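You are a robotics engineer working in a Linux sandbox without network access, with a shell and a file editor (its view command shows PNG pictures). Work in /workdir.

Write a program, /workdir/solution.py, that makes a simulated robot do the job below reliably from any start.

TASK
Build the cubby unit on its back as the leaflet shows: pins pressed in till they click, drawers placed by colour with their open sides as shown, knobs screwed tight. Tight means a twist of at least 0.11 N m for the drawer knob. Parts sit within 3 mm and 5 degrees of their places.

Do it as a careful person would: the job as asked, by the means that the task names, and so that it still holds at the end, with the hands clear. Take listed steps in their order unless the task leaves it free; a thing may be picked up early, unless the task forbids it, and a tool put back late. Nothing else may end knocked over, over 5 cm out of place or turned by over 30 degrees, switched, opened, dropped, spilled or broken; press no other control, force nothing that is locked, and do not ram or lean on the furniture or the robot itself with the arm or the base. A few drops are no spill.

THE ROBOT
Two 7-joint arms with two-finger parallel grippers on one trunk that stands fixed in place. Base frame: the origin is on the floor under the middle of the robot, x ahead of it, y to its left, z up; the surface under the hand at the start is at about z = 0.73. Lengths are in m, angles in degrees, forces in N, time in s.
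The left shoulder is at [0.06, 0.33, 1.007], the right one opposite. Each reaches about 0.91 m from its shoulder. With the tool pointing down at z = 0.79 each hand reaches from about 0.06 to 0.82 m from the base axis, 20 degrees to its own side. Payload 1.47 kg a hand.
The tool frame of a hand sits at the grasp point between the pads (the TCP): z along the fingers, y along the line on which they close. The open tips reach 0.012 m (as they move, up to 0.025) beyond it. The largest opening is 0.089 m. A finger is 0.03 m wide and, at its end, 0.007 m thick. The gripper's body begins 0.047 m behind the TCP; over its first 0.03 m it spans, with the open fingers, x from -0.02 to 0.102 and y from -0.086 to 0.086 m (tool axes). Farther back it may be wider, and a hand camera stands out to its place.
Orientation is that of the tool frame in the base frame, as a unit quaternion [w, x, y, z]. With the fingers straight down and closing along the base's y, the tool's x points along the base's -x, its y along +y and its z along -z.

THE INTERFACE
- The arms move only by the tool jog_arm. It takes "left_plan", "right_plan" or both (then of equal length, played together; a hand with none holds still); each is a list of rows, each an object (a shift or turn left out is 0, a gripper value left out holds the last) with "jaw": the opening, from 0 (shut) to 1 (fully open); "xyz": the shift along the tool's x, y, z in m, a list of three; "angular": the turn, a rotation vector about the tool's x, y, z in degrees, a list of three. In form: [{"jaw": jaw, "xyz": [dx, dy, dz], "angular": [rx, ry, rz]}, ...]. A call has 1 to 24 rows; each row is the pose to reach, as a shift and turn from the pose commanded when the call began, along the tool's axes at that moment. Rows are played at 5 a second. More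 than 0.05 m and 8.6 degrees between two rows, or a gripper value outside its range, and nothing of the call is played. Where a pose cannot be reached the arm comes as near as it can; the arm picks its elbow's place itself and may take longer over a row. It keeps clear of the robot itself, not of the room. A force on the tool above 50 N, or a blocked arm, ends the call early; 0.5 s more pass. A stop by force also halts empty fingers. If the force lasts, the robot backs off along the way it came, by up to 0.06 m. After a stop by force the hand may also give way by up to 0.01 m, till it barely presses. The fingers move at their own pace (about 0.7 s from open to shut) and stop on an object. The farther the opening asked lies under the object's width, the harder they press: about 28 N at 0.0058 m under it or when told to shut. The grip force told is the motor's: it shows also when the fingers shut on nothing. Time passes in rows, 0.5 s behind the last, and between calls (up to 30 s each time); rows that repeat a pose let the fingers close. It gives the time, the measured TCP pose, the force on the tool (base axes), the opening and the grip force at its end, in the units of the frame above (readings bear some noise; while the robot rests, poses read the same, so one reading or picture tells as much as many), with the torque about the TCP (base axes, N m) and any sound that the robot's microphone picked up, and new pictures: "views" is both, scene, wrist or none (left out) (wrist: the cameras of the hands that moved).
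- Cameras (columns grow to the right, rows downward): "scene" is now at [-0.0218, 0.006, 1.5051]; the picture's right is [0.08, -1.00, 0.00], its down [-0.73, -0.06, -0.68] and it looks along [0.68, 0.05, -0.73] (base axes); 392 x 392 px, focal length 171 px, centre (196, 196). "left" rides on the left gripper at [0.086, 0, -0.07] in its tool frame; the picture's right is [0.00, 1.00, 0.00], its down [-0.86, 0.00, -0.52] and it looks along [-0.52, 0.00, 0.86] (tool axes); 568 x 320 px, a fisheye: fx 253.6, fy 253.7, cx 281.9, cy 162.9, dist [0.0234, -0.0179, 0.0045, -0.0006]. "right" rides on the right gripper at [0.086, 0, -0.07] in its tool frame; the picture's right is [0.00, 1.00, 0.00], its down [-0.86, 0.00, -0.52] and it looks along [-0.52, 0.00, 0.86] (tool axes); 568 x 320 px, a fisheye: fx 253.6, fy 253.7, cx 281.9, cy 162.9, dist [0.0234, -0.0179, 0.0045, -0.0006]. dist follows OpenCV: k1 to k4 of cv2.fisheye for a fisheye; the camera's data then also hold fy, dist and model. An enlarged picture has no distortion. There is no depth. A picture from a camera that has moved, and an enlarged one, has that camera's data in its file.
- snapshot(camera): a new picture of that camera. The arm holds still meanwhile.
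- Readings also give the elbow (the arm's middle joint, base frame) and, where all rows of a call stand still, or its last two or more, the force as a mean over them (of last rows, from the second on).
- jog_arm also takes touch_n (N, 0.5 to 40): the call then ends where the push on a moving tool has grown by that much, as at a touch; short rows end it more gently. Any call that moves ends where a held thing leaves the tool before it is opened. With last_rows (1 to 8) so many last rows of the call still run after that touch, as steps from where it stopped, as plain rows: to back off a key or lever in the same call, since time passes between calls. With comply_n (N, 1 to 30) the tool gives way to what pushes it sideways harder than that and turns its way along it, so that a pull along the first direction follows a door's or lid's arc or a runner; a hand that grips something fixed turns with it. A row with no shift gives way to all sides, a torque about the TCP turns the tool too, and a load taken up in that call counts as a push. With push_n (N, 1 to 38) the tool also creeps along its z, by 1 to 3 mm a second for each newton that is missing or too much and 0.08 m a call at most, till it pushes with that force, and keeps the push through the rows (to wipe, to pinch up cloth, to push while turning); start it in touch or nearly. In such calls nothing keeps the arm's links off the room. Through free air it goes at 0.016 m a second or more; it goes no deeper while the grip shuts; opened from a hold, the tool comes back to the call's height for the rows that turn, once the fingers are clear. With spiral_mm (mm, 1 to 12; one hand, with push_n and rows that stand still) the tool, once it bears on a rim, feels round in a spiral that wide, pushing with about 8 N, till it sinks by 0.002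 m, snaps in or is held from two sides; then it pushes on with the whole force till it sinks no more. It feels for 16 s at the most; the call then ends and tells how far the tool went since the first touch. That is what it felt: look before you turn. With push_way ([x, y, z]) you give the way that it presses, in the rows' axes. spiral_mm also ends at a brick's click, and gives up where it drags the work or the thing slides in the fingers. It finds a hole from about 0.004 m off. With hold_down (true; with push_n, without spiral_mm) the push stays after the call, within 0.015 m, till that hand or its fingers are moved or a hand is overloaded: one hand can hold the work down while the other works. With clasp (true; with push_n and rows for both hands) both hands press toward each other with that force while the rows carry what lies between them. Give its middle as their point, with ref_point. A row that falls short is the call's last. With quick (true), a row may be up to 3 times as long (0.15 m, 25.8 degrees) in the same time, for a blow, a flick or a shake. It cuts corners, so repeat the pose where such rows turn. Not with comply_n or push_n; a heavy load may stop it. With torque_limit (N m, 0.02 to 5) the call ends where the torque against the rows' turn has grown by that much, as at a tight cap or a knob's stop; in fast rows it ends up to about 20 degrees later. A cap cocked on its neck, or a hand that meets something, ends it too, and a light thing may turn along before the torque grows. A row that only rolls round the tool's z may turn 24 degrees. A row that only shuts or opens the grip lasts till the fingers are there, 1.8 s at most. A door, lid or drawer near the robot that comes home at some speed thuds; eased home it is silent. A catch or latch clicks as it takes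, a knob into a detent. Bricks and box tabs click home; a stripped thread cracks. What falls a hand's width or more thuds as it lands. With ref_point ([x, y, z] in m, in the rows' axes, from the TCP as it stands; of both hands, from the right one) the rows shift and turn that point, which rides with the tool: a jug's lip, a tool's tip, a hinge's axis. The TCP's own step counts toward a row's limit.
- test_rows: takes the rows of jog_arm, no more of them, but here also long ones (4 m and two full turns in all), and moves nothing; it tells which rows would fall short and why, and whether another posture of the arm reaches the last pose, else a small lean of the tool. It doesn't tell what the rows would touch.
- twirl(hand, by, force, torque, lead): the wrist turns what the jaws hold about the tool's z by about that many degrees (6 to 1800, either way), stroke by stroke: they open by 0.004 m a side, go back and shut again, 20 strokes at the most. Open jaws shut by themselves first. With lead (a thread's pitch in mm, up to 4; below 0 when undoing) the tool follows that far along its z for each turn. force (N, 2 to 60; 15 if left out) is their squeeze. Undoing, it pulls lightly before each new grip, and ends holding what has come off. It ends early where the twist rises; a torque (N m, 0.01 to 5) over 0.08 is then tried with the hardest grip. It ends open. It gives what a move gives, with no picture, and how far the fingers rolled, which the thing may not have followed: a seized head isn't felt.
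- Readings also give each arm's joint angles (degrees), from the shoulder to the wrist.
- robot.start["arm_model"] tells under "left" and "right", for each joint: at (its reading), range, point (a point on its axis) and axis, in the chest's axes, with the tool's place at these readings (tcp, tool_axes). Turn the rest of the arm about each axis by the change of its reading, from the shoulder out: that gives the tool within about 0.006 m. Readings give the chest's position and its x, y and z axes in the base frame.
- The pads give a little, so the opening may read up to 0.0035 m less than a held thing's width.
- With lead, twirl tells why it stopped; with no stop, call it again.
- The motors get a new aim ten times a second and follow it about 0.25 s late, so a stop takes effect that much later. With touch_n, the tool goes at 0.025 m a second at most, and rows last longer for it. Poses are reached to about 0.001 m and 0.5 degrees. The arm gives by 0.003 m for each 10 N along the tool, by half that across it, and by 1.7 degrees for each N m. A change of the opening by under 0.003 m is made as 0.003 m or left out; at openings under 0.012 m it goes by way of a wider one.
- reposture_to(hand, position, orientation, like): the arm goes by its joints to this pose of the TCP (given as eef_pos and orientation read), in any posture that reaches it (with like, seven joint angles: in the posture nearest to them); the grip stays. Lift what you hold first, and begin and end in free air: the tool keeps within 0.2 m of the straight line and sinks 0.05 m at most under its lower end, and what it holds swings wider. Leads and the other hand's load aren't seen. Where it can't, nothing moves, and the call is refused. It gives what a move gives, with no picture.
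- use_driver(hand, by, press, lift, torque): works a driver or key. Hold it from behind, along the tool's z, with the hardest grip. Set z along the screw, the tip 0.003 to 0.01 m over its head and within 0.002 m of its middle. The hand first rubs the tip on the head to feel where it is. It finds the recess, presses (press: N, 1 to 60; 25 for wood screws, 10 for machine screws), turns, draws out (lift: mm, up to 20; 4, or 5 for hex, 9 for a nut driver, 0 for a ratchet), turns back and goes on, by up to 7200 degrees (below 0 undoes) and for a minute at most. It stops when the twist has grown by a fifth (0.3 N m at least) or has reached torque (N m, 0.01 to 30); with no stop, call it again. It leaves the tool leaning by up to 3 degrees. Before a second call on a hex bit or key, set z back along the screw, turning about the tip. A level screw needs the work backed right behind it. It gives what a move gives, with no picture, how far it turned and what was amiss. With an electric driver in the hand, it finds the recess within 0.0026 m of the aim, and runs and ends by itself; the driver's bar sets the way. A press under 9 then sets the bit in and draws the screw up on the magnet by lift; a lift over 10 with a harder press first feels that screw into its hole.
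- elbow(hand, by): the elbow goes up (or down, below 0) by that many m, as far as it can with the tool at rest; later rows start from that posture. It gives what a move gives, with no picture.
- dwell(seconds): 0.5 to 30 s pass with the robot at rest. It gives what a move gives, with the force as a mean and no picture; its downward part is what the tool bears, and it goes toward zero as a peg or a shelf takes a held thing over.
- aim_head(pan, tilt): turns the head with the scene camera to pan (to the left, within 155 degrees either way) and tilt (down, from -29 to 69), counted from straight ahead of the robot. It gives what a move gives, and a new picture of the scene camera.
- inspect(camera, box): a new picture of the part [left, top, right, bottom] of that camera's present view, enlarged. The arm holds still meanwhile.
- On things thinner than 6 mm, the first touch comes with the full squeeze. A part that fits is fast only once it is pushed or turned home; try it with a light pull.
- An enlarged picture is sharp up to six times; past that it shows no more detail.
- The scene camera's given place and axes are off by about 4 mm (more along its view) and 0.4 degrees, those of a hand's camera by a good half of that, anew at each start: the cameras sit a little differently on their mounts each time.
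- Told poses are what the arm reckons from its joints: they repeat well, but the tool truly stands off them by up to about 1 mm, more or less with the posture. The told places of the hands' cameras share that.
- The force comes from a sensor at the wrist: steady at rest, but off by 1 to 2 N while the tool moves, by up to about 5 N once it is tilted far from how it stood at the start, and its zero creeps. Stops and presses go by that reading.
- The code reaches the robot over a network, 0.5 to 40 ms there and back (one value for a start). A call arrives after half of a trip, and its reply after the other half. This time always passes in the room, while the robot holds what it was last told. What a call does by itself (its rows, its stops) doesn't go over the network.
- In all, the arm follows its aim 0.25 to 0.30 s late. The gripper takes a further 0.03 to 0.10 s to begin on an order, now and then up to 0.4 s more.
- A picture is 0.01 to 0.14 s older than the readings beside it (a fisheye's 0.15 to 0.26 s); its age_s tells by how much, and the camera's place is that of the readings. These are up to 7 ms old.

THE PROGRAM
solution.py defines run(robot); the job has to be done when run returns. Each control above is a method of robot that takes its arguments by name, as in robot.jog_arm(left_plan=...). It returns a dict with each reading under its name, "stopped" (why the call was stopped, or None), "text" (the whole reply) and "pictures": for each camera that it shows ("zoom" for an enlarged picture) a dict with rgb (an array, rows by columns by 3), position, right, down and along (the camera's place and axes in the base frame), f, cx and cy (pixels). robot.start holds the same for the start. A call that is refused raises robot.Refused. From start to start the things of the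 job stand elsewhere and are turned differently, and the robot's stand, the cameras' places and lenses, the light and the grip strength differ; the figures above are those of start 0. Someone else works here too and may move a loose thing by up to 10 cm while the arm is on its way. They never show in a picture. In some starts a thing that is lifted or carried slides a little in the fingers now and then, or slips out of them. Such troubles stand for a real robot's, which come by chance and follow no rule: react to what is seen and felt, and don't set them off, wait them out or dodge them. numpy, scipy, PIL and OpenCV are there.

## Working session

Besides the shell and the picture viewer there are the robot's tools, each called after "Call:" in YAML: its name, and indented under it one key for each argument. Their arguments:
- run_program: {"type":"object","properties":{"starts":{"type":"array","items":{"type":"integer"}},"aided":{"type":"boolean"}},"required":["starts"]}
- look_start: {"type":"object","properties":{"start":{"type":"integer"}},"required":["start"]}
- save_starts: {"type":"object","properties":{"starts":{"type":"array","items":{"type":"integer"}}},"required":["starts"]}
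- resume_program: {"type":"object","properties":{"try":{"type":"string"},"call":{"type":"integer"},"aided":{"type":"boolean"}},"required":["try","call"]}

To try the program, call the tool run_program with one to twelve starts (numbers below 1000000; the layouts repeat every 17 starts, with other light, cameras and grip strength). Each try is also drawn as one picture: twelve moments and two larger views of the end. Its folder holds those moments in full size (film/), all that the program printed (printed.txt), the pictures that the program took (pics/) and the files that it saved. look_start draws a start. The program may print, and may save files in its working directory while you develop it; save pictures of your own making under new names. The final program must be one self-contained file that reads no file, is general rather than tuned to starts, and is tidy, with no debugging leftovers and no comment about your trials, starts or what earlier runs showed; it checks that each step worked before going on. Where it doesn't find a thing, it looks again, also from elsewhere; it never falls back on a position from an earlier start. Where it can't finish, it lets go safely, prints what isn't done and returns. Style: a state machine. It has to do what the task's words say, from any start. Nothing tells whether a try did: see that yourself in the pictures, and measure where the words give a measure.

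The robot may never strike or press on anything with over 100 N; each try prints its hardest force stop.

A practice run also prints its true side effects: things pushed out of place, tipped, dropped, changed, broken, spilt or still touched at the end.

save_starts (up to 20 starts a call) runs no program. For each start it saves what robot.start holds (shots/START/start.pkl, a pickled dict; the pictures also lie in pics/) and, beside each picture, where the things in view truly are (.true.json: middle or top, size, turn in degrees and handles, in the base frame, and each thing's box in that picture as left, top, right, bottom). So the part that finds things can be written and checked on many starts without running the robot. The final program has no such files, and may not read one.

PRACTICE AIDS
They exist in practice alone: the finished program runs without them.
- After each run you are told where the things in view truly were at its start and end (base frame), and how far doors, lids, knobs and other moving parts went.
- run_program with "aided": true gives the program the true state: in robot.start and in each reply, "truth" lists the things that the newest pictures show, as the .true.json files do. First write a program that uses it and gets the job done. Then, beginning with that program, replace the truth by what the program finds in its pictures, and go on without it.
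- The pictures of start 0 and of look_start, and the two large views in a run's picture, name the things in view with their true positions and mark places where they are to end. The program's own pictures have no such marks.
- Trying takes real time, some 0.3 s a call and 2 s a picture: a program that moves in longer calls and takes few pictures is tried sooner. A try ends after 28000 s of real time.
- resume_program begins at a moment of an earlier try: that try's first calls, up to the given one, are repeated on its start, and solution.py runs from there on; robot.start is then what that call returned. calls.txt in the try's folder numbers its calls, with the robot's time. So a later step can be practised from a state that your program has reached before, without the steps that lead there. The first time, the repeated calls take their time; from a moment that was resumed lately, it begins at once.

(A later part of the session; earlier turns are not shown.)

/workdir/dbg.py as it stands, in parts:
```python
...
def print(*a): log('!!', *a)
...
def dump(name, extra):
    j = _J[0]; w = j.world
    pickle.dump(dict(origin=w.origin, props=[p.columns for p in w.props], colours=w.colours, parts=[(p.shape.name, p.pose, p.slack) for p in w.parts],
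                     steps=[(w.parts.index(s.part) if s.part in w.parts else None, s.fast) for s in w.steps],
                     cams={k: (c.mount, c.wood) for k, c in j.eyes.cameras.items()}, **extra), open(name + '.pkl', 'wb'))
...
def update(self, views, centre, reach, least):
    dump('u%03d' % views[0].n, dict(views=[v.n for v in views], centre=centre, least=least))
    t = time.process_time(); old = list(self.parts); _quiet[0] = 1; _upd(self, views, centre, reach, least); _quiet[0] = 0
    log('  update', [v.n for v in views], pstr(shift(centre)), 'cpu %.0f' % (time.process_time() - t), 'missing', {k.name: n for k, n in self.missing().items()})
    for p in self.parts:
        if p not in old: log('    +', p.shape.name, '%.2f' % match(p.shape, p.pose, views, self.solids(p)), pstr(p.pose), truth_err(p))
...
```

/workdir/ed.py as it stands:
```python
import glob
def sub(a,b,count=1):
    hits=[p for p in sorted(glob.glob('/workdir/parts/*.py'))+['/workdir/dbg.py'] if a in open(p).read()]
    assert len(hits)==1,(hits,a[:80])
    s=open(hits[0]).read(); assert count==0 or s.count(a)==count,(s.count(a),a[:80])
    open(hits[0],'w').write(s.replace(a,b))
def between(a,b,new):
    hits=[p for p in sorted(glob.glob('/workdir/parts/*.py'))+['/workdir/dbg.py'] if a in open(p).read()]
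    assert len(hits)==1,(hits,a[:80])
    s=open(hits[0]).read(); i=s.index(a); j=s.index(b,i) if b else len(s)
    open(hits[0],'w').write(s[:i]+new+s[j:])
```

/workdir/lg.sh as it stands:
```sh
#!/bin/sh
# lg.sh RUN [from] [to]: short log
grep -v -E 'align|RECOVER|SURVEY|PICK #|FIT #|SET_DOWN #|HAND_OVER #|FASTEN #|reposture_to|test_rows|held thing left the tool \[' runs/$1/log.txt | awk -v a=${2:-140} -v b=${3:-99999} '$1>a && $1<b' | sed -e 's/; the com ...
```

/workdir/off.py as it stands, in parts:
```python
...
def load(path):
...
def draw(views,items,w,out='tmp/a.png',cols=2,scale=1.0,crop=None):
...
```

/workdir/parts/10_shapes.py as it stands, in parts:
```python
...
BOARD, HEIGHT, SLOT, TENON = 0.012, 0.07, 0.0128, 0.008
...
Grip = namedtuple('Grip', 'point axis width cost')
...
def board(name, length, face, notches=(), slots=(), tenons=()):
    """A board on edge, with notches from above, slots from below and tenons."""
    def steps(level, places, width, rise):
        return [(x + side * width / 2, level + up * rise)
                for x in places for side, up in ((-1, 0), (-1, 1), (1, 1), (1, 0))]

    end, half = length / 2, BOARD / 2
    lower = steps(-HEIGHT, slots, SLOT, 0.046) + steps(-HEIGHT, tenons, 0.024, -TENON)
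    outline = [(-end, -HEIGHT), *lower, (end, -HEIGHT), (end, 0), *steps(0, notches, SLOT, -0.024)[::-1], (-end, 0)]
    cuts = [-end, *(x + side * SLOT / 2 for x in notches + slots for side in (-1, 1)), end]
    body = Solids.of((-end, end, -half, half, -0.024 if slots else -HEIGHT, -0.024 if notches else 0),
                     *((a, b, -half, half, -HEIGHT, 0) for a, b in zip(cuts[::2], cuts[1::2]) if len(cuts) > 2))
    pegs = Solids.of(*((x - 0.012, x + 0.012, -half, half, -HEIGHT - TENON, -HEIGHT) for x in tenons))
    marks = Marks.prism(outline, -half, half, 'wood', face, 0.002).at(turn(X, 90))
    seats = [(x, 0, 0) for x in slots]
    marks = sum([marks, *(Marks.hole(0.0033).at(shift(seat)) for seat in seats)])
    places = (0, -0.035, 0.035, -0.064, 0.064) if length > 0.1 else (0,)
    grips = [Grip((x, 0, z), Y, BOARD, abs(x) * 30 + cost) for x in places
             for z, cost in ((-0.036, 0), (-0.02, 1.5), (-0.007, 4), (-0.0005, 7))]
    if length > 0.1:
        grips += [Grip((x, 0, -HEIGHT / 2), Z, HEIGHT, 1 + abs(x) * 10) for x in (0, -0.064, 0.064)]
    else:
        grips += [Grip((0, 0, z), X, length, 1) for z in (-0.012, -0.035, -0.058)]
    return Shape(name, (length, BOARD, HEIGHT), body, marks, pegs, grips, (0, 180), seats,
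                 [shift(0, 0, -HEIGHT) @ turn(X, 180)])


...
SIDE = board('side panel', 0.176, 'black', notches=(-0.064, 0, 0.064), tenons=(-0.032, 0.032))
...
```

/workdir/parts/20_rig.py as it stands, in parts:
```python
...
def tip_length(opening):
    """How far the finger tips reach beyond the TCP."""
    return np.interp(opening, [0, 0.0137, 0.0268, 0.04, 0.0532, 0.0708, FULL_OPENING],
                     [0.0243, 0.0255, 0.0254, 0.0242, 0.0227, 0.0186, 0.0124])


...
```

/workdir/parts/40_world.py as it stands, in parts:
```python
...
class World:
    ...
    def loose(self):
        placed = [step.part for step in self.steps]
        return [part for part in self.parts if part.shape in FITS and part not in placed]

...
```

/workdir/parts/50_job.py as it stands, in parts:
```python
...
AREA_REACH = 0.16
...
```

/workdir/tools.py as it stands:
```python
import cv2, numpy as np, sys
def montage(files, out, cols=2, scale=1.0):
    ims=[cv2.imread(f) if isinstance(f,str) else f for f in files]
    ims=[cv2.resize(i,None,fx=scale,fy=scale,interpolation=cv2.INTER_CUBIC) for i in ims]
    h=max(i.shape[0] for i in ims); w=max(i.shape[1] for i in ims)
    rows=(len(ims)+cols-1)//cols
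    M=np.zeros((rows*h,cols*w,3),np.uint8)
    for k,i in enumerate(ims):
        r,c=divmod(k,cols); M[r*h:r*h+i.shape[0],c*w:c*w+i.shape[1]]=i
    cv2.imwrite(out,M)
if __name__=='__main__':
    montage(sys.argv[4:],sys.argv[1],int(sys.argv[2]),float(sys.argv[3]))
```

View /workdir/tmp/a.png

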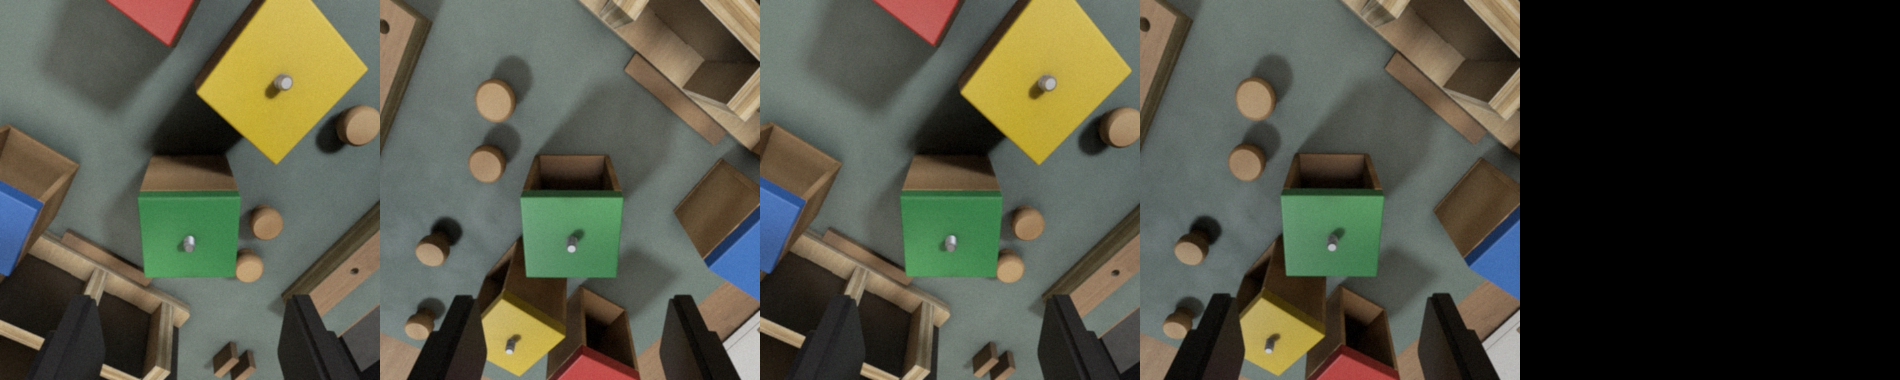

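```bash
cd /workdir && cat off.py; cat dbg.py; ls runs; ls t*.py
```

```text
# offline loader for debug dumps
import pickle, glob, sys, time, os
src=''.join(open(f).read() for f in sorted(glob.glob('/workdir/parts/*.py')))
exec(compile(src,'parts','exec'))
np.set_printoptions(suppress=True, linewidth=220, precision=1, legacy='1.25')
SH={s.name:s for s in [PANEL,SIDE,SHELF,DIVIDER,PIN,KNOB,PIN_BLOCK,*DRAWERS.values()]}
def load(path):
    d=pickle.load(open(path,'rb')); folder=os.path.dirname(path)
    w=World(d['origin']); w.props=[Solids(*c) for c in d['props']]; w.colours=d['colours']
    w.parts=[Part(SH[n],p,s) for n,p,s in d['parts']]
    w.steps=leaflet_steps(w.origin,w.colours)
    for s,(k,f) in zip(w.steps,d['steps']): s.part=None if k is None else w.parts[k]; s.fast=f
    cams={}
    for k,(m,wood) in d['cams'].items():
        cams[k]=Camera((.002,.3)); cams[k].mount=m; cams[k].wood=wood
    views=[getview(folder,n,cams) for n in d['views']]
    d['cams']=cams
    return w,views,d
def getview(folder,n,cams):
    p,name,scr,truth=pickle.load(open('%s/v%03d.pkl'%(folder,n),'rb'))
    p['rgb']=cv2.imdecode(p['rgb'],1)
    v=View(p,cams[name],Solids(*scr)); v.rgb=p['rgb']; v.truth=truth; v.n=n; v.name=name
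    return v
def pstr(w,p):
    q=inv(w.origin)@p
    return '%s y%.0f t%.1f'%((q[:3,3]*1e3).round(1),bearing(q[:3,0]),angle_between(Z,q[:3,2]))
def terr(part,views):
    T=[t for v in views for t in (v.truth or [])]
    lo,hi=part.solids.bounds(); c=(lo.min(0)+hi.max(0))/2
    key=part.shape.name.split()[-1] if part.shape not in DRAWERS.values() else part.shape.name
    key={'panel':'side','board':'shelf'}.get(key,key)
    T=[t for t in T if key in t['name'] and (key!='knob' or 'small' not in t['name']) and norm(c-t['centre'])<.03]
    if not T: return None,''
    t=min(T,key=lambda t:norm(c-t['centre']))
    return norm(c-t['centre'])*1e3,'ERR%s ty%s tt%s'%(((c-t['centre'])*1e3).round(1),t['yaw'],t['tilt'])
def draw(views,items,w,out='tmp/a.png',cols=2,scale=1.0,crop=None):
    from tools import montage
    L=[]
    for v in views:
        S=2; im=cv2.resize(v.rgb[...,::-1].copy(),None,fx=S,fy=S,interpolation=cv2.INTER_CUBIC)
        for k,(shape,pose) in enumerate(items):
            pts,_,_=v.seen(shape.marks.at(pose),shape.solids.at(pose))
            for u in v.project(pts): cv2.circle(im,tuple(((u+.5)*S).astype(int).tolist()),1,[(0,0,255),(0,255,0),(255,0,0),(255,0,255),(0,255,255)][k%5],-1)
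        if crop is not None:
            u=((v.project(crop[0])+.5)*S).astype(int); h=int(crop[1]*v.focal/norm(crop[0]-v.eye)*S)
            im=cv2.copyMakeBorder(im,2000,2000,2000,2000,cv2.BORDER_CONSTANT)[u[1]+2000-h:u[1]+2000+h,u[0]+2000-h:u[0]+2000+h]
        L.append(cv2.resize(im,(int(640*scale),)*2,interpolation=cv2.INTER_AREA))
    montage(L,out,cols,1.0)


# ======== practice only
import pickle, time, traceback, builtins
_log = open('log.txt', 'w'); _J = [None]; _N = [0]
np.set_printoptions(suppress=True, linewidth=220, precision=1, legacy='1.25')
def log(*a):
    j = _J[0]; _log.write(('%6.1f ' % j.rig.readings['t'] if j else '') + ' '.join(map(str, a)) + '\n'); _log.flush()
def print(*a): log('!!', *a)
def pstr(p):
    w = _J[0].world; q = inv(w.origin) @ p if w else p
    return '%s y%.0f t%.1f' % ((q[:3, 3] * 1e3).round(1), bearing(q[:3, 0]), angle_between(Z, q[:3, 2]))
def truth_err(part):
    T = _J[0].rig.readings.get('truth') or []
    lo, hi = part.solids.bounds(); c = (lo.min(0) + hi.max(0)) / 2
    key = part.shape.name.split()[-1] if part.shape not in DRAWERS.values() else part.shape.name
    key = {'panel': 'side', 'board': 'shelf'}.get(key, key)
    T = [t for t in T if key in t['name'] and (key != 'knob' or 'small' not in t['name']) and norm(c - t['centre']) < .03]
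    if not T: return ''
    t = min(T, key=lambda t: norm(c - t['centre']))
    return 'ERR%s ty%s tt%s' % (((c - t['centre']) * 1e3).round(1), t['yaw'], t['tilt'])
_pic = Eyes.picture
def picture(self, arm, point, radius):
    v = _pic(self, arm, point, radius); v.n = _N[0]; _N[0] += 1
    p = dict(self.rig.readings['pictures']['zoom']); ok, p['rgb'] = cv2.imencode('.png', p['rgb'])
    pickle.dump((p, arm.side if arm else 'scene', v.screens.columns, self.rig.readings.get('truth')), open('v%03d.pkl' % v.n, 'wb'))
    return v
Eyes.picture = picture
def dump(name, extra):
    j = _J[0]; w = j.world
    pickle.dump(dict(origin=w.origin, props=[p.columns for p in w.props], colours=w.colours, parts=[(p.shape.name, p.pose, p.slack) for p in w.parts],
                     steps=[(w.parts.index(s.part) if s.part in w.parts else None, s.fast) for s in w.steps],
                     cams={k: (c.mount, c.wood) for k, c in j.eyes.cameras.items()}, **extra), open(name + '.pkl', 'wb'))
_conf = World.confirm; _quiet = [0]
def confirm(self, part, views, axes=None, least=0.3):
    before = part.pose
    if not _quiet[0]: dump('c%03d' % views[0].n, dict(views=[v.n for v in views], part=self.parts.index(part), axes=axes))
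    ok = _conf(self, part, views, axes, least)
    s0, s1 = (match(part.shape, p, views, self.solids(part), .65) for p in (before, part.pose))
    d = (part.pose - before)[:3, 3] * 1e3
    if not _quiet[0] or not ok or norm(d) > 2:
        log('  confirm', part.shape.name, [v.n for v in views], ok, '%.2f>%.2f' % (s0, s1), 'd', d, 'rot %.1f' % (angle_between(before[:3, 2], part.pose[:3, 2])), pstr(part.pose), truth_err(part), *([(part.votes - part.votes[0]).round(2).tolist()] if part.votes.any() else []))
    return ok
World.confirm = confirm
_al = World.align
def align(self, views):
    dump('a%03d' % views[0].n, dict(views=[v.n for v in views])); o = self.origin; t = views[1].told
    _al(self, views); q = inv(o) @ self.origin; m = inv(o) @ views[1].told @ inv(t) @ o
    log('  align', (q[:2, 3] * 1e3).round(1), '%.2f' % bearing(q[:3, 0]), 'aside', (m[:3, 3] * 1e3).round(1), 'eye', (apply(inv(o), views[1].eye) * 1e3).round(0))
World.align = align
_upd = World.update
def update(self, views, centre, reach, least):
    dump('u%03d' % views[0].n, dict(views=[v.n for v in views], centre=centre, least=least))
    t = time.process_time(); old = list(self.parts); _quiet[0] = 1; _upd(self, views, centre, reach, least); _quiet[0] = 0
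    log('  update', [v.n for v in views], pstr(shift(centre)), 'cpu %.0f' % (time.process_time() - t), 'missing', {k.name: n for k, n in self.missing().items()})
    for p in self.parts:
        if p not in old: log('    +', p.shape.name, '%.2f' % match(p.shape, p.pose, views, self.solids(p)), pstr(p.pose), truth_err(p))
World.update = update
_call = Rig.call; _C = [0]
def call(self, tool, **kw):
    _C[0] += 1
    r = _call(self, tool, **kw)
    heard = [l for l in r['text'].split('\n') if 'heard' in l]
    if r['stopped'] or heard or tool in ('twirl', 'reposture_to') or 'spiral_mm' in kw or 'fall short' in r['text']:
        a = _J[0].arm; a = next((b for b in self.arms if b.side == kw.get('hand') or b.side + '_plan' in kw), a)
        log('   #%d' % _C[0], tool, {k: v for k, v in kw.items() if 'plan' not in k and k not in ('push_way', 'position', 'orientation', 'hand')}, (r['stopped'] or (r['text'] if tool == 'test_rows' else '')).split('; the commanded')[0].replace('the force on the tool changed by as much as was asked', 'touch')[:170], heard, 'tcp', pstr(a.pose).split(' y')[0], 'w%.1f' % (a.opening * 1e3), *([a.reading('joint angles')] if tool in ('test_rows', 'reposture_to') else []))
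    return r
Rig.call = call
def _wrap(name):
    f = getattr(Job, name)
    def g(self):
        _J[0] = self; t = time.process_time()
        if name == 'choose' and self.world.steps:
            k = next((i for i, s in enumerate(self.world.steps) if not s.done), 99)
            if k >= STOP_AT: return State.REVIEW if k == 99 else State.FINISH
        if name not in ('choose', 'route', 'check'): log(name.upper(), '#%d' % _C[0])
        if sum(self.troubles.values()) >= MAX_TROUBLES and name not in ('finish',): return State.FINISH
        s = f(self)
        if name == 'choose' and s is State.PICK:
            a, part, g = self.hold; tool = part.pose @ g; leg = self.routes.legs[self.rig.arms.index(a)][self.nearest_grasp()]
            log('STEP', self.world.steps.index(self.step), part.shape.name, a.side, pstr(part.pose), 'lean %.0f roll %.0f' % (angle_between(-Z, tool[:3, 2]), a.roll_for(tool)), 'g', g[:3, 3] * 1e3, 'w%.0f' % (self.width * 1e3), leg.kind.name, '%.1f' % leg.cost, 'cpu %.1f' % (time.process_time() - t))
        if name == 'route': log('  leg', self.leg.kind.name, pstr(self.leg.goal), '%.1f' % self.leg.cost)
        if name == 'calibrate': log(self.world.origin[:3, 3] * 1e3, self.world.colours, *[(k, (c.mount[:3, 3] * 1e3).round(1), rotvec(c.mount).round(2).tolist(), c.wood.round(2).tolist()) for k, c in self.eyes.cameras.items()])
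        if name == 'read_leaflet' and STOP_AT == -2 or name == 'calibrate' and STOP_AT == -1: builtins.print(self.world.origin[:2, 3] * 1e3, self.world.colours); return State.DONE
        return s
    setattr(Job, name, g)
for _s in State:
    if _s is not State.DONE: _wrap(_s.name.lower())
DROPS = {}; _rng = []; _left = [None, None]
_play = Arm.play
def play(self, poses, opening=None, **o):
    j = _J[0]
    if DROPS and j and j.holding and j.hold.arm is self and not o and opening is None and len(poses) > 2:
        if not _rng: _rng.append(np.random.default_rng(SEED + int(1e6 * abs(j.world.origin[0, 3])) % 100000))
        if _left[0] is not j.step:
            _left[:] = j.step, (int(_rng[0].choice([2, 3, 4, 5, 6, 7, 8, 9, 10, 11, 12, 13])) if _rng[0].random() < DROPS.get(j.step.shape.name.split()[-1], 0) else 10 ** 6)
        if _left[1] < len(poses):
            k = _left[1]; _left[1] = 10 ** 6; poses = poses[:k + 2][:20]
            plan = self.plan(poses); rows = plan[self.side + '_plan']
            for r in rows[max(0, len(rows) - 3):]: r['jaw'] = (self.opening + .012) / FULL_OPENING
            r = self.rig.call('jog_arm', **plan); self.aim = self.pose; _play(self, [self.aim] * 2); r = _play(self, [self.aim], 0.0)
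            log('  INJECTED DROP at', pstr(self.pose)); r['stopped'] = 'dropped'; return r
        _left[1] -= len(poses)
    return _play(self, poses, opening, **o)
Arm.play = play
RESUME = None; SEED = 0
def _resume(robot):
    import base64
    d, start = pickle.loads(base64.b64decode(RESUME)); now = robot.start
    class R:
        Refused = robot.Refused
        def __getattr__(self, k): return getattr(robot, k)
    r = R(); r.start = start; start['pictures'] = {k: dict(p, rgb=np.zeros(p['rgb'])) for k, p in start['pictures'].items()}
    j = Job(r); j.rig.readings.update(now); _J[0] = j
    for a in j.rig.arms: a.aim = a.pose
    SH = {s.name: s for s in [PANEL, SIDE, SHELF, DIVIDER, PIN, KNOB, PIN_BLOCK, *DRAWERS.values()]}
    w = j.world = World(d['origin']); w.props = [Solids(*c) for c in d['props']]; w.colours = d['colours']
    w.parts = [Part(SH[n], p, s) for n, p, s in d['parts']]; w.steps = leaflet_steps(w.origin, w.colours)
    for s, (k, f) in zip(w.steps, d['steps']): s.part = None if k is None else w.parts[k]; s.fast = s.tried = f
    for k, (m, wood) in d['cams'].items(): j.eyes.cameras[k].mount = m; j.eyes.cameras[k].wood = wood
    j.find_kit = lambda: State.CHOOSE
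    j.run()
_run = run; MAX_TROUBLES = 6
def run(robot):
    try: _resume(robot) if RESUME else _run(robot)
    except Exception: log(traceback.format_exc()); builtins.print('CRASH')
    j = _J[0]; builtins.print('done', sum(s.done for s in j.world.steps), 'troubles', sum(j.troubles.values()))
002_start1
003_start0
004_start0
005_start0
006_start0
007_start0
008_start0
009_start0
010_start1
010_start7
011_start0
011_start10
011_start11
011_start12
011_start13
011_start2
011_start3
011_start4
011_start5
011_start6
011_start8
011_start9
012_start14
012_start15
012_start16
013_start0
013_start7
014_start1
014_start2
014_start3
014_start4
014_start8
014_start9
015_start1
015_start10
015_start4
015_start5
015_start7
015_start9
016_start4
017_start0
017_start4
017_start5
017_start7
018_start18
018_start19
018_start21
018_start25
019_start20
019_start23
019_start26
019_start27
019_start28
019_start29
020_start20
020_start26
020_start30
020_start31
020_start32
020_start33
020_start34
020_start35
021_start20
021_start30
021_start31
021_start32
021_start33
021_start34
022_start20
022_start32
022_start36
022_start37
022_start38
022_start39
024_start33
025_start33
026_start40
026_start41
026_start42
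026_start43
026_start44
026_start45
026_start46
026_start47
026_start48
026_start49
t1.py
t10.py
t11.py
t12.py
t13.py
t14.py
t15.py
t16.py
t17.py
t18.py
t19.py
t2.py
t20.py
t21.py
t22.py
t23.py
t24.py
t25.py
t26.py
t27.py
t3.py
t4.py
t5.py
t6.py
t7.py
t8.py
t9.py
tools.py
```

```bash
cd /workdir && cat t27.py | head -40; echo ------; cat t24.py | head -50; echo -----; cat t25.py | head -50; nproc; python3 - <<'E'
from off import *
w,views,d=load('runs/026_start46/c096.pkl')
for t in views[0].truth: 
    if 'drawer' in t['name']: print(t)
E
```

```text
from off import *
from multiprocessing import Pool
def one(f):
    w,views,d=load(f); p=w.parts[d['part']]
    if not p.shape.flips: return None
    sol=w.solids(p); pose,s=locate(p.shape,p.pose,views,sol,p.slack,d['axes'])
    fl=refine(p.shape,pose@p.shape.flips[0],views,sol,p.slack/3)
    return f,p.shape.name,len(views),match(p.shape,pose,views,sol),match(p.shape,fl,views,sol)
if __name__=='__main__':
    F=sorted(glob.glob('runs/022_start38/c0[45]*.pkl')+glob.glob('runs/021_start3[0134]/c*.pkl'))
    with Pool(2) as P: R=[r for r in P.map(one,F,4) if r]
    R.sort(key=lambda r:r[3]-r[4]); print(len(R))
    for r in R[:24]: print(r[0][5:],r[1],r[2],'%.2f %.2f'%r[3:])
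------
from off import *
from tools import montage
R=pickle.load(open('tmp/sides.pkl','rb'))
def show(S,out,cols=24):
    L=[]
    for r in S:
        im=np.clip((np.exp(r['im'])-12)*1.3,0,255).astype(np.uint8)[...,::-1].copy(); im[~r['free']]=(255,0,255)
        im=cv2.resize(im,(80,110),interpolation=cv2.INTER_AREA); cv2.putText(im,'%.1f %.1f'%(r['old'],r['facing']),(1,10),0,.35,(0,255,0))
        L.append(im)
    montage(L,out,cols,1.0)
O=sorted([r for r in R if r['open'] and r['facing']>.2],key=lambda r:r['old']); C=sorted([r for r in R if not r['open'] and r['facing']>.2],key=lambda r:-r['old'])
show(O[:72]+C[:120],'tmp/a.png')
print(len(O),len(C),sum(r['old']<0 for r in O),sum(r['old']>0 for r in C))
-----
from off import *
from scipy.optimize import minimize
R=[r for r in pickle.load(open('tmp/sides.pkl','rb')) if r['facing']>.2]
xs=np.arange(-0.030,0.0301,0.0005); zs=np.arange(-0.004,-0.0841,-0.001)
def feats(r,X=0.0225,z0=-.016,z1=-.07):
    xi=np.nonzero(abs(xs)<X+1e-6)[0][::3]; zi=np.nonzero((zs<z0)&(zs>z1))[0][::3]
    im=r['im'][np.ix_(zi,xi)][...,0]; fr=r['free'][np.ix_(zi,xi)]
    rows=fr.all(1)
    if rows.sum()<len(zi)/2: return None
    im=im[rows]
    red=np.exp(im); dark,light=np.log(np.maximum(np.percentile(red,[33,94])-8,4))
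    rng=np.ptp(im,axis=1); sd=im.std(1); tv=abs(np.diff(im,axis=1)).sum(1); mx=abs(im[:,2:]-im[:,:-2]).max(1)
    return dict(dark=r['wood'][0]-dark,con=light-dark,rng=np.log(np.median(rng)),rng25=np.log(np.percentile(rng,25)),sd=np.log(np.median(sd)),sdm=np.log(np.mean(sd)),tv=np.log(np.median(tv)),mx=np.log(np.median(mx)),fac=r['facing'])
for X in (.0195,.021,.0225):
    F=[(feats(r,X),r) for r in R]; F=[(f,r) for f,r in F if f]; y=np.array([r['open'] for f,r in F])*2-1
    for keys in (['con','dark'],['rng'],['rng25'],['sd'],['sdm'],['mx'],['rng','dark'],['sd','dark'],['sdm','dark'],['sd','dark','fac'],['sd','dark','con']):
        A=np.array([[f[k] for k in keys]+[1] for f,r in F]); wt=np.where(y>0,2.5,1)
        res=minimize(lambda w:(wt*np.logaddexp(0,-y*(A@w))).sum()+.03*(w[:-1]**2).sum(),np.zeros(A.shape[1])); s=A@res.x
        print(X,keys,'loss %.1f'%res.fun,'miss',((s<0)&(y>0)).sum(),((s>0)&(y<0)).sum(),'of',len(y),np.round(res.x,2).tolist(),'worst %.1f %.1f'%(s[y>0].min(),s[y<0].max()))
2
{'name': 'small red drawer', 'centre': [0.603, -0.363, 0.786], 'size': [0.053, 0.05, 0.089], 'yaw': -178.0, 'tilt': 0, 'foot_top_z': [0.742, 0.831]}
{'name': 'small yellow drawer', 'centre': [0.53, -0.355, 0.786], 'size': [0.053, 0.05, 0.089], 'yaw': -95.0, 'tilt': 0, 'foot_top_z': [0.742, 0.831]}
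{'name': 'small blue drawer', 'centre': [0.619, -0.214, 0.786], 'size': [0.053, 0.05, 0.089], 'yaw': 2.0, 'tilt': 0, 'foot_top_z': [0.742, 0.831]}
{'name': 'small green drawer', 'centre': [0.519, -0.269, 0.786], 'size': [0.053, 0.05, 0.089], 'yaw': -145.0, 'tilt': 0, 'foot_top_z': [0.742, 0.831]}
{'name': 'drawer knob', 'centre': [0.445, -0.245, 0.753], 'size': [0.024, 0.024, 0.022], 'yaw': -90.0, 'tilt': 0, 'foot_top_z': [0.742, 0.764]}
{'name': 'drawer knob', 'centre': [0.459, -0.283, 0.753], 'size': [0.024, 0.024, 0.022], 'yaw': 83.0, 'tilt': 0, 'foot_top_z': [0.742, 0.764]}
```

```bash
cd /workdir && cat t23.py; ls -la tmp/sides.pkl; du -sh runs; df -h . | tail -1
```

```text
# dataset of drawer sides: rectified patches with labels
from off import *
from multiprocessing import Pool
xs=np.arange(-0.030,0.0301,0.0005); zs=np.arange(-0.004,-0.0841,-0.001)
def one(f):
    try: w,views,d=load(f)
    except Exception as e: return []
    out=[]
    if 'part' in d:
        p=w.parts[d['part']]
        if p.shape not in DRAWERS.values(): return []
        p.pose=locate(p.shape,p.pose,views,w.solids(p),p.slack,d['axes'])[0]; parts=[p]
    else:
        if d['views'][0]>30: return []
        w.update(views,d['centre'],AREA_REACH,d['least'])
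        parts=[p for p in w.parts if p.shape in DRAWERS.values() and norm((p.middle-d['centre'])[:2])<AREA_REACH]
    for p in parts:
        if p.pose[2,2]<.98: continue
        T=[t for v in views for t in (v.truth or []) if p.shape.name in t['name'] and norm(p.middle-t['centre'])<.012]
        if not T: continue
        k0=int(round(wrapped(T[0]['yaw']-bearing(p.pose[:3,0]))/90))%4
        sol=w.solids(p)
        for k in range(4):
            pose=p.pose@turn(Z,90*k)
            for v in views:
                pts=apply(pose,[(x,-0.025,z) for z in zs for x in xs])
                facing=unit(pts.mean(0)-v.eye)@pose[:3,1]
                if facing<0.12: continue
                px=v.project(pts); r,c,free=v.index(px); free=free&~sol.hide(v.eye,pts,0.001)
                if free.mean()<.4: continue
                im=cv2.remap(v.image,px.reshape(len(zs),len(xs),2).astype(np.float32),None,cv2.INTER_LINEAR)
                out.append(dict(f=f,n=v.n,name=v.name,open=k==k0,facing=facing,im=im,free=free.reshape(len(zs),-1),wood=v.camera.wood,old=openness(pose,[v],sol),res=norm(pts.mean(0)-v.eye)/v.focal,eye=apply(inv(pose),v.eye)))
    return out
if __name__=='__main__':
    F=sorted(glob.glob('runs/01[89]_*/[cu]*.pkl')+glob.glob('runs/02*_*/[cu]*.pkl'))
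    with Pool(os.cpu_count()) as P: R=sum(P.map(one,F,4),[])
    pickle.dump(R,open('tmp/sides.pkl','wb')); print(len(R),sum(r['open'] for r in R))
-rw-r--r-- 1 agent agent 89151461 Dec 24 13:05 tmp/sides.pkl
6.1G	runs
/dev/vda        252G  7.8G   74G  10% /
```

```bash
cd /workdir && cp tmp/sides.pkl tmp/sides_old.pkl && (OMP_NUM_THREADS=1 nohup python3 t23.py > tmp/t23.out 2>&1 &) ; W=220 ./lg.sh 026_start44 180 420 | head -70
```

```text
 185.5 update [27, 28, 29, 30] [-100. 0. 20.] y0 t0.0 missing {}
 185.5 + divider 0.56 [-160. -0.2 66. ] y-90 t0.0 ERR[-0.1 0.4 -0.2] ty0.0 tt0
 185.5 + divider 0.55 [-159.5 94.9 66. ] y-89 t0.0 ERR[ 0.5 0.5 -0.2] ty0.0 tt0
 185.5 + divider 0.50 [-160.2 -94.8 66. ] y90 t0.0 ERR[-0.3 0.7 -0.2] ty0.0 tt0
 185.5 + knob 0.50 [-121.1 -114.9 10. ] y0 t0.0 ERR[-0.2 -1.4 -0.2] ty-62.0 tt0
 185.5 + locking pin 0.41 [-191.5 -104.8 36. ] y0 t0.0 ERR[-0.6 -1.2 -0.2] ty-155.0 tt0
 185.5 STEP 0 side panel right [-150. 270.1 66. ] y90 t0.0 lean 15 roll 38 g [ -5.4 0. -15.9] w12 FIT 0.3
 202.7 !! PICK: the right hand was stopped: stopped in row 3 (right hand): the held thing left the tool
 223.1 update [32, 33, 34, 35] [-147.2 265.8 20. ] y0 t0.0 missing {}
 223.1 + side panel 0.61 [-217.1 271.1 -5.7] y-91 t113.4 ERR[-0.6 1.1 0.6] ty179.0 tt114
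 223.1 STEP 0 side panel right [-89.7 270. 66. ] y90 t0.0 lean 15 roll 42 g [ -5.4 0. -15.9] w12 FIT 0.3
 237.0 leg FIT [ 0. -100. 70.] y-0 t0.0 0.3
 248.3 #154 jog_arm {'touch_n': 12} stopped in row 6 (right hand): touch [] tcp [ -3.1 -98.5 62.2] w12.1
 255.1 !! CHOOSE: there is no side panel that a hand can take
 278.3 update [43, 44, 45, 46] [-185.5 273.3 20. ] y0 t0.0 missing {}
 278.3 + side panel 0.61 [-217.7 273.7 -5.7] y89 t113.4 ERR[0.3 1.1 0.6] ty179.0 tt114
 278.3 !! CHOOSE: there is no side panel that a hand can take
 298.9 update [47, 48, 49, 50] [-185.6 273.3 20. ] y0 t0.0 missing {}
 298.9 + side panel 0.61 [-217.8 273.7 -6. ] y89 t113.3 ERR[0.3 1.1 0.3] ty179.0 tt114
 298.9 !! CHOOSE: there is no side panel that a hand can take
 316.8 update [51, 52, 53, 54] [-185.6 273.3 20. ] y0 t0.0 missing {}
 316.8 + side panel 0.60 [-217.7 273.8 -5.9] y-91 t113.5 ERR[0.3 1.2 0.5] ty179.0 tt114
 316.8 !! CHOOSE: there is no side panel that a hand can take
 337.5 update [55, 56, 57, 58] [-185.6 273.4 20. ] y0 t0.0 missing {}
 337.5 + side panel 0.60 [-217.4 273.8 -6.1] y89 t113.9 ERR[0.5 1.2 0.5] ty179.0 tt114
 337.5 !! CHOOSE: there is no side panel that a hand can take
 355.2 update [59, 60, 61, 62] [-185.4 273.4 20. ] y0 t0.0 missing {}
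 355.2 + side panel 0.61 [-217.8 273.9 -6.1] y89 t113.8 ERR[0.1 1.3 0.4] ty179.0 tt114
 355.2 !! CHOOSE: there is no side panel that a hand can take
 375.8 update [63, 64, 65, 66] [-185.7 273.5 20. ] y0 t0.0 missing {}
 375.8 + side panel 0.60 [-217.6 273.6 -5.9] y89 t113.5 ERR[0.4 1. 0.4] ty179.0 tt114
 375.8 !! CHOOSE: there is no side panel that a hand can take
 393.6 update [67, 68, 69, 70] [-185.6 273.2 20. ] y0 t0.0 missing {}
 393.6 + side panel 0.60 [-217.8 273.6 -6. ] y89 t113.6 ERR[0.2 1. 0.4] ty179.0 tt114
 393.6 !! CHOOSE: there is no side panel that a hand can take
 414.2 update [71, 72, 73, 74] [-185.7 273.2 20. ] y0 t0.0 missing {}
 414.2 + side panel 0.61 [-217.8 273.6 -6. ] y-91 t113.9 ERR[0.1 1. 0.6] ty179.0 tt114
 414.2 !! CHOOSE: there is no side panel that a hand can take
```

```bash
cd /workdir && python3 - <<'E'
from off import *
w,views,d=load('runs/026_start44/u047.pkl')
w.update(views,d['centre'],AREA_REACH,d['least'])
p=[p for p in w.loose() if p.shape is SIDE][0]
draw(views,[(p.shape,p.pose)],w,cols=2,scale=1.0)
print(inv(w.origin)@p.pose*[1,1,1,1000]); print(w.origin)
E
cat t26.py; cat parts/20_rig.py
```

```text
[[   0.     0.4   -0.9 -217.8]
 [   1.    -0.     0.   273.7]
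 [  -0.    -0.9   -0.4   -6. ]
 [   0.     0.     0.  1000. ]]
[[ 1.   0.   0.   0.6]
 [-0.   1.  -0.  -0.1]
 [-0.   0.   1.   0.8]
 [ 0.   0.   0.   1. ]]
# replay choose on a dump (state after the update)
from off import *
class FakeRig: pass
def job_for(f,update=True):
    w,views,d=load(f)
    if update and 'centre' in d: w.update(views,d['centre'],AREA_REACH,d['least'])
    class R: start=pickle.load(open(glob.glob('shots/*/start.pkl')[0],'rb'))
    j=Job(R); j.world=w; return j,views
if __name__=='__main__':
  for f in sys.argv[1:]:
    j,views=job_for('runs/%s.pkl'%f); w=j.world; t=time.time()
    try: s=j.choose()
    except Trouble as e: print(f,'TROUBLE',e); continue
    if s is not State.PICK: print(f,s); continue
    a,part,g=j.hold; tool=part.pose@g; leg=j.routes.legs[j.rig.arms.index(a)][j.nearest_grasp()]
    print(f,w.steps.index(j.step),part.shape.name,a.side,pstr(w,part.pose),'lean %.0f'%angle_between(-Z,tool[:3,2]),'g',g[:3,3]*1e3,'w%.0f'%(j.width*1e3),leg.kind.name,pstr(w,leg.goal),'%.1f'%leg.cost,'%.1fs'%(time.time()-t))


# ---------------------------------------------------------------- arms

FULL_OPENING = 0.0888
CAMERA = np.array([0.086, 0, -0.07])
FINGERS_DOWN = turn(Y, 180)


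def tip_length(opening):
    """How far the finger tips reach beyond the TCP."""
    return np.interp(opening, [0, 0.0137, 0.0268, 0.04, 0.0532, 0.0708, FULL_OPENING],
                     [0.0243, 0.0255, 0.0254, 0.0242, 0.0227, 0.0186, 0.0124])


def fingers(opening, widest=None):
    """The room that the fingers take between two openings, in the tool frame."""
    widest = widest or opening
    inner, outer, tip, root = opening / 2, widest / 2, tip_length(opening), tip_length(widest) - 0.04
    one = np.array([(-0.015, 0.015, inner, outer + 0.007, root, tip),
                    (-0.009, 0.009, inner + 0.007, outer + 0.0145, root, tip - 0.008),
                    (-0.014, 0.014, inner + 0.003, outer + 0.021, root - 0.016, tip - 0.04),
                    (-0.014, 0.014, inner + 0.003, outer + 0.04, root - 0.045, tip - 0.052)])
    return Solids.of(*one, *(one * [1, 1, -1, -1, 1, 1]))


PALM = Solids.of((-0.028, 0.028, -0.054, 0.054, -0.1, -0.045))
HAND = PALM + Solids.of((-0.04, 0.04, -0.054, 0.054, -0.2, -0.1), (-0.065, 0.065, -0.065, 0.065, -0.31, -0.2),
                        (-0.057, -0.03, -0.02, 0.02, -0.12, -0.076), (0.07, 0.104, -0.018, 0.018, -0.1, -0.055),
                        (0.03, 0.09, -0.008, 0.008, -0.125, -0.085))


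class Rig:
    """The robot, its newest readings and its two arms."""

    def __init__(self, robot):
        self.robot = robot
        self.readings = dict(robot.start)
        self.arms = [Arm(self, side) for side in ('left', 'right')]

    def call(self, tool, **arguments):
        try:
            reply = getattr(self.robot, tool)(**arguments)
        except self.robot.Refused as refusal:
            raise Trouble(f'{tool} was refused: {refusal}') from refusal
        self.readings.update(reply)
        return reply

    def other(self, arm):
        return self.arms[arm is self.arms[0]]


class Arm:
    """One arm. It keeps track of the commanded pose, from which the rows count."""

    def __init__(self, rig, side):
        self.rig, self.side = rig, side
        model = rig.readings['arm_model'][side]
        points, tool_z = np.array(model['point']), np.array(model['tool_axes'][2])
        wrist_to_tcp = np.array(model['tcp']) - points[5]
        self.shoulder = points[0] + rig.readings['chest position']
        self.length = norm(points[3] - points[0]) + norm(points[4] - points[3])
        self.hand_length = wrist_to_tcp @ tool_z
        self.wrist_offset = norm(np.cross(wrist_to_tcp, tool_z))
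        self.roll_sense = -np.sign(np.dot(model['axis'][6], tool_z))
        self.outward = np.sign(self.shoulder[1])
        self.aim = self.pose
        self.mishaps = []

    def reading(self, name):
        return self.rig.readings[f'{self.side}_{name}']

    @property
    def pose(self):
        pose = shift(self.reading('eef_pos'))
        pose[:3, :3] = Rotation.from_quat(np.roll(self.reading('orientation'), -1)).as_matrix()
        return pose

    @property
    def opening(self):
        return self.reading('grip_width')

    @property
    def roll(self):
        """The last joint's angle, counted like the hand's turn about the vertical."""
        return self.roll_sense * self.reading('joint angles')[6]

    @property
    def wound_up(self):
        """Whether the shoulder has drifted far from the posture with the elbow on top."""
        return abs(self.reading('joint angles')[2]) > 55

    @property
    def solids(self):
        """The room that the arm takes, with the limbs drawn generously."""
        joints = [self.shoulder, np.array(self.reading('elbow')), self.wrist(self.pose)]
        limbs = sum(Solids.rod(0.125, -0.08, norm(end - start) + 0.08).at(frame(start, X + Y, end - start))
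                    for start, end in zip(joints, joints[1:]))
        return limbs + (HAND + fingers(self.opening)).at(self.pose)

    def wrist(self, poses):
        return poses[..., :3, 3] - self.hand_length * poses[..., :3, 2]

    def outreach(self, poses):
        return bearing(self.wrist(poses) - self.shoulder)

    def roll_for(self, poses, near=0.0):
        """The roll of the wrist that poses roughly take."""
        x, z = poses[..., :3, 0], poses[..., :3, 2]
        heading = bearing(x + x[..., 2:] * (z - Z) / np.maximum(1 - z[..., 2:], 1e-6))
        return near + wrapped(heading - self.outreach(poses) - near)

    def effort(self, poses):
        """How awkward poses are for this arm; infinite where they are out of reach."""
        tool_z, to_wrist = poses[..., :3, 2], self.wrist(poses) - self.shoulder
        aside = norm(np.cross(to_wrist, tool_z), axis=-1)
        slack = self.length - np.hypot((to_wrist * tool_z).sum(-1), aside - self.wrist_offset)
        roll = abs(self.roll_for(poses))
        effort = (np.maximum(0, 0.05 - slack) * 50 + np.maximum(0, roll - 115) / 15
                  + np.maximum(0, 0.24 - norm(to_wrist, axis=-1)) * 30 + (angle_between(-Z, tool_z) / 28) ** 2
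                  + np.maximum(0, -self.outward * to_wrist[..., 1] - 0.4) * 12
                  + np.maximum(0, 0.3 - norm(self.wrist(poses)[..., :2], axis=-1)) * 60)
        for pose in self.mishaps:
            effort = effort + 8 * np.exp(-(apart(poses, pose, lever=0.15) / 0.11) ** 2)
        return np.where((slack < 0.008) | (roll > 155), np.inf, effort)

    def path(self, goals, step=0.048, degrees=8.3):
        """Rows along straight lines through the goals; the wrist turns the way that it is free to."""
        def lean(pose):
            return unit(np.cross(-Z, pose[:3, 2])) * angle_between(-Z, pose[:3, 2])

        rows, last = [], self.aim
        roll = self.roll_for(last, self.roll)
        for goal in goals:
            next_roll = self.roll_for(goal, roll if norm(rotvec(inv(last) @ goal)) < 15 else 0)
            start, end = last[:3, 3], goal[:3, 3]
            heading = roll + self.outreach(last)
            swing = next_roll - roll + wrapped(self.outreach(goal) - self.outreach(last))
            count = int(np.ceil(max(norm(end - start) / step, 1e-6,
                                    1.1 * np.hypot(swing, norm(lean(goal) - lean(last))) / degrees)))
            for share in np.arange(1, count + 1) / count:
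                rows.append(shift(start + share * (end - start)) @ turn(lean(last) + share * (lean(goal) - lean(last)))
                            @ turn(Z, heading + share * swing + 180) @ FINGERS_DOWN)
            last, roll = goal, next_roll
        return rows

    def plan(self, poses, opening=None):
        """The rows for these poses, as far as they stay within three quarters of a turn."""
        rows, last = [], np.zeros(3)
        for step in inv(self.aim) @ np.array(poses):
            last = min((rotvec(step) - whole * unit(rotvec(step)) for whole in (0, 360)),
                       key=lambda angles: norm(angles - last))
            if norm(last) > 270:
                break
            rows.append({'xyz': step[:3, 3].tolist(), 'angular': last.tolist()})
            if opening is not None:
                rows[-1]['jaw'] = float(np.clip(opening / FULL_OPENING, 0, 1))
        return {f'{self.side}_plan': rows}

    def play(self, poses, opening=None, **options):
        """Plays rows until they end or a stop comes, and gives the last reply."""
        while True:
            batch, poses = poses[:20], poses[20:]
            reply = self.rig.call('jog_arm', **self.plan(batch, opening), **options)
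            if "on the row's line" in (reply['stopped'] or ''):
                way = unit(batch[-1][:3, 3] - self.aim[:3, 3])
                self.aim = shift(way * (way @ (self.pose[:3, 3] - self.aim[:3, 3]))) @ self.aim
            else:
                self.aim = self.pose if reply['stopped'] else batch[-1]
            if reply['stopped'] or not poses:
                return reply

    def shortfall(self, goals):
        """The first pose on the way through these goals that the arm would not get to, if any."""
        poses = self.path(goals, step=0.3, degrees=45)[:17]
        found = re.search(r'fall short: row (\d+)', self.rig.call('test_rows', **self.plan(poses))['text'])
        return poses[int(found[1]) - 1] if found else None

    def move(self, *goals, opening=None, settle=0):
        """Goes through the goals in free air, with a beat at each corner, and learns how far its aim is off."""
        way = [pose for goal in goals[:-1] for pose in (goal, goal)] + [goals[-1]] * (1 + settle)
        for _ in range(2):
            distance = apart(self.aim, goals[-1])
            reply = self.play(self.path(way), opening)
            lag, way = inv(goals[-1]) @ self.pose, [goals[-1]] * 2
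            if reply['stopped']:
                raise Trouble(f'the {self.side} hand was stopped: {reply["stopped"]}')
            share = min(0.35 + 3 * distance + 150 * norm(lag[:3, 3]), 0.9)
            self.aim = goals[-1] @ shift(share * lag[:3, 3]) @ turn(rotvec(lag), 0.5 * share)
            if norm(lag[:3, 3]) < 0.004:
                return
        self.mishaps.append(goals[-1])
        raise OutOfReach(f'the {self.side} hand fell short')

    def reposture(self, goal):
        """Goes to a pose high up, with the elbow on top."""
        quaternion = np.roll(Rotation.from_matrix(goal[:3, :3]).as_quat(), 1)
        like = np.array([-self.outward * self.outreach(goal), 0, 0, 110, 0, 70, self.roll_sense * self.roll_for(goal)])
        self.rig.call('reposture_to', hand=self.side, position=goal[:3, 3].tolist(), orientation=quaternion.tolist(),
                      like=like.tolist())
        self.aim = self.pose

    def feel(self, goal, force, step=0.005):
        """Creeps to the goal and stops at a touch."""
        return self.play(self.path([goal], step=step), touch_n=force)

    def jaws(self, opening):
        return self.play([self.aim], opening)

    def twirl(self, **options):
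        reply = self.rig.call('twirl', hand=self.side, **options)
        self.aim = self.pose
        return reply
```

View /workdir/tmp/a.png

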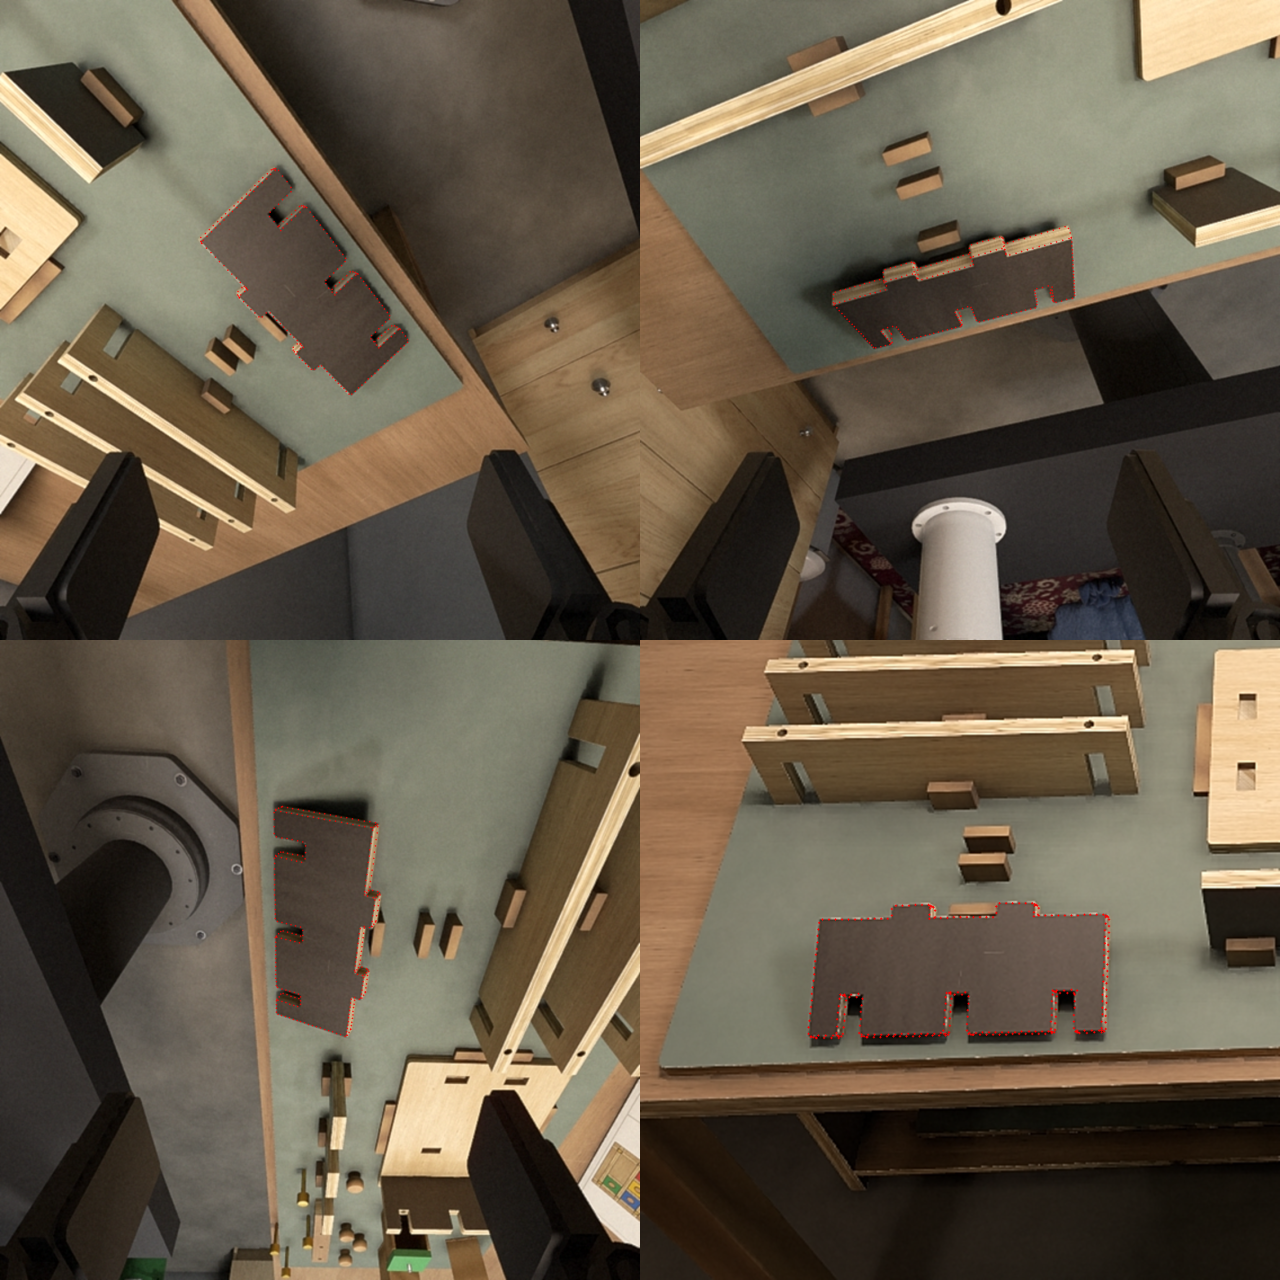

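```bash
cd /workdir && python3 - <<'E'
from ed import *
sub("""    inner, outer, tip, root = opening / 2, widest / 2, tip_length(opening), tip_length(widest) - 0.04
    one = np.array([(-0.015, 0.015, inner, outer + 0.007, root, tip),
""","""    inner, outer, tip, root = opening / 2, widest / 2, tip_length(opening), tip_length(widest) - 0.04
    one = np.array([(-0.015, 0.015, inner, inner + 0.007, root, tip),
                    (-0.015, 0.015, inner, outer + 0.007, root, tip_length(widest)),
""")
sub("""    if length > 0.1:
        grips += [Grip((x, 0, -HEIGHT / 2), Z, HEIGHT, 1 + abs(x) * 10) for x in (0, -0.064, 0.064)]
    else:
        grips += [Grip((0, 0, z), X, length, 1) for z in (-0.012, -0.035, -0.058)]
""","""    for y, cost in ((0, 1), (-0.005, 5), (0.005, 5)):
        if length > 0.1:
            grips += [Grip((x, y, -HEIGHT / 2), Z, HEIGHT, cost + abs(x) * 10) for x in (0, -0.064, 0.064)]
        else:
            grips += [Grip((0, y, z), X, length, cost) for z in (-0.012, -0.035, -0.058)]
""")
E
python3 t26.py 026_start44/u047; cat tmp/t23.out
```

```text
026_start44/u047 1 side panel left [-217.8  273.7   -6. ] y89 t113.3 lean 23 g [-64.  -19.3 -35. ] w70 HAND_OVER [-125.2   26.   343.7] y-150 t60.0 11.3 3.2s
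```

```bash
cd /workdir && sleep 420; cat tmp/t23.out; ps aux | grep t23 | head -3
```

```text
(no output)
```

```bash
cd /workdir && while pgrep -f t23.py >/dev/null; do sleep 5; done; cat tmp/t23.out
```

```text
1454 388
```

```bash
cd /workdir && python3 - <<'E'
from off import *
from tools import montage
R=pickle.load(open('tmp/sides.pkl','rb'))
def show(S,out,cols=20):
    L=[]
    for r in S:
        im=np.clip((np.exp(r['im'])-12)*1.5,0,255).astype(np.uint8)[...,::-1].copy(); im[~r['free']]=(255,0,255)
        im=cv2.resize(im,(96,128),interpolation=cv2.INTER_AREA); cv2.putText(im,'%.1f %.1f'%(r['old'],r['facing']),(1,10),0,.35,(0,255,0))
        L.append(im)
    montage(L,out,cols,1.0)
seen=set(); U=[]
for r in R:
    key=(r['f'].split('/')[1],r['open'],tuple(np.round(r['eye']*30)))
    if key not in seen: seen.add(key); U.append(r)
R=U; pickle.dump(R,open('tmp/sides_u.pkl','wb'))
O=sorted([r for r in R if r['open'] and r['facing']>.2 and r['old']],key=lambda r:r['old']); C=sorted([r for r in R if not r['open'] and r['facing']>.2 and r['old']],key=lambda r:-r['old'])
show(O[:60]+O[60::8][:20]+C[:60],'tmp/a.png')
print(len(O),len(C),sum(r['old']<0 for r in O),sum(r['old']>0 for r in C))
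E
```

```text
271 698 0 3
```

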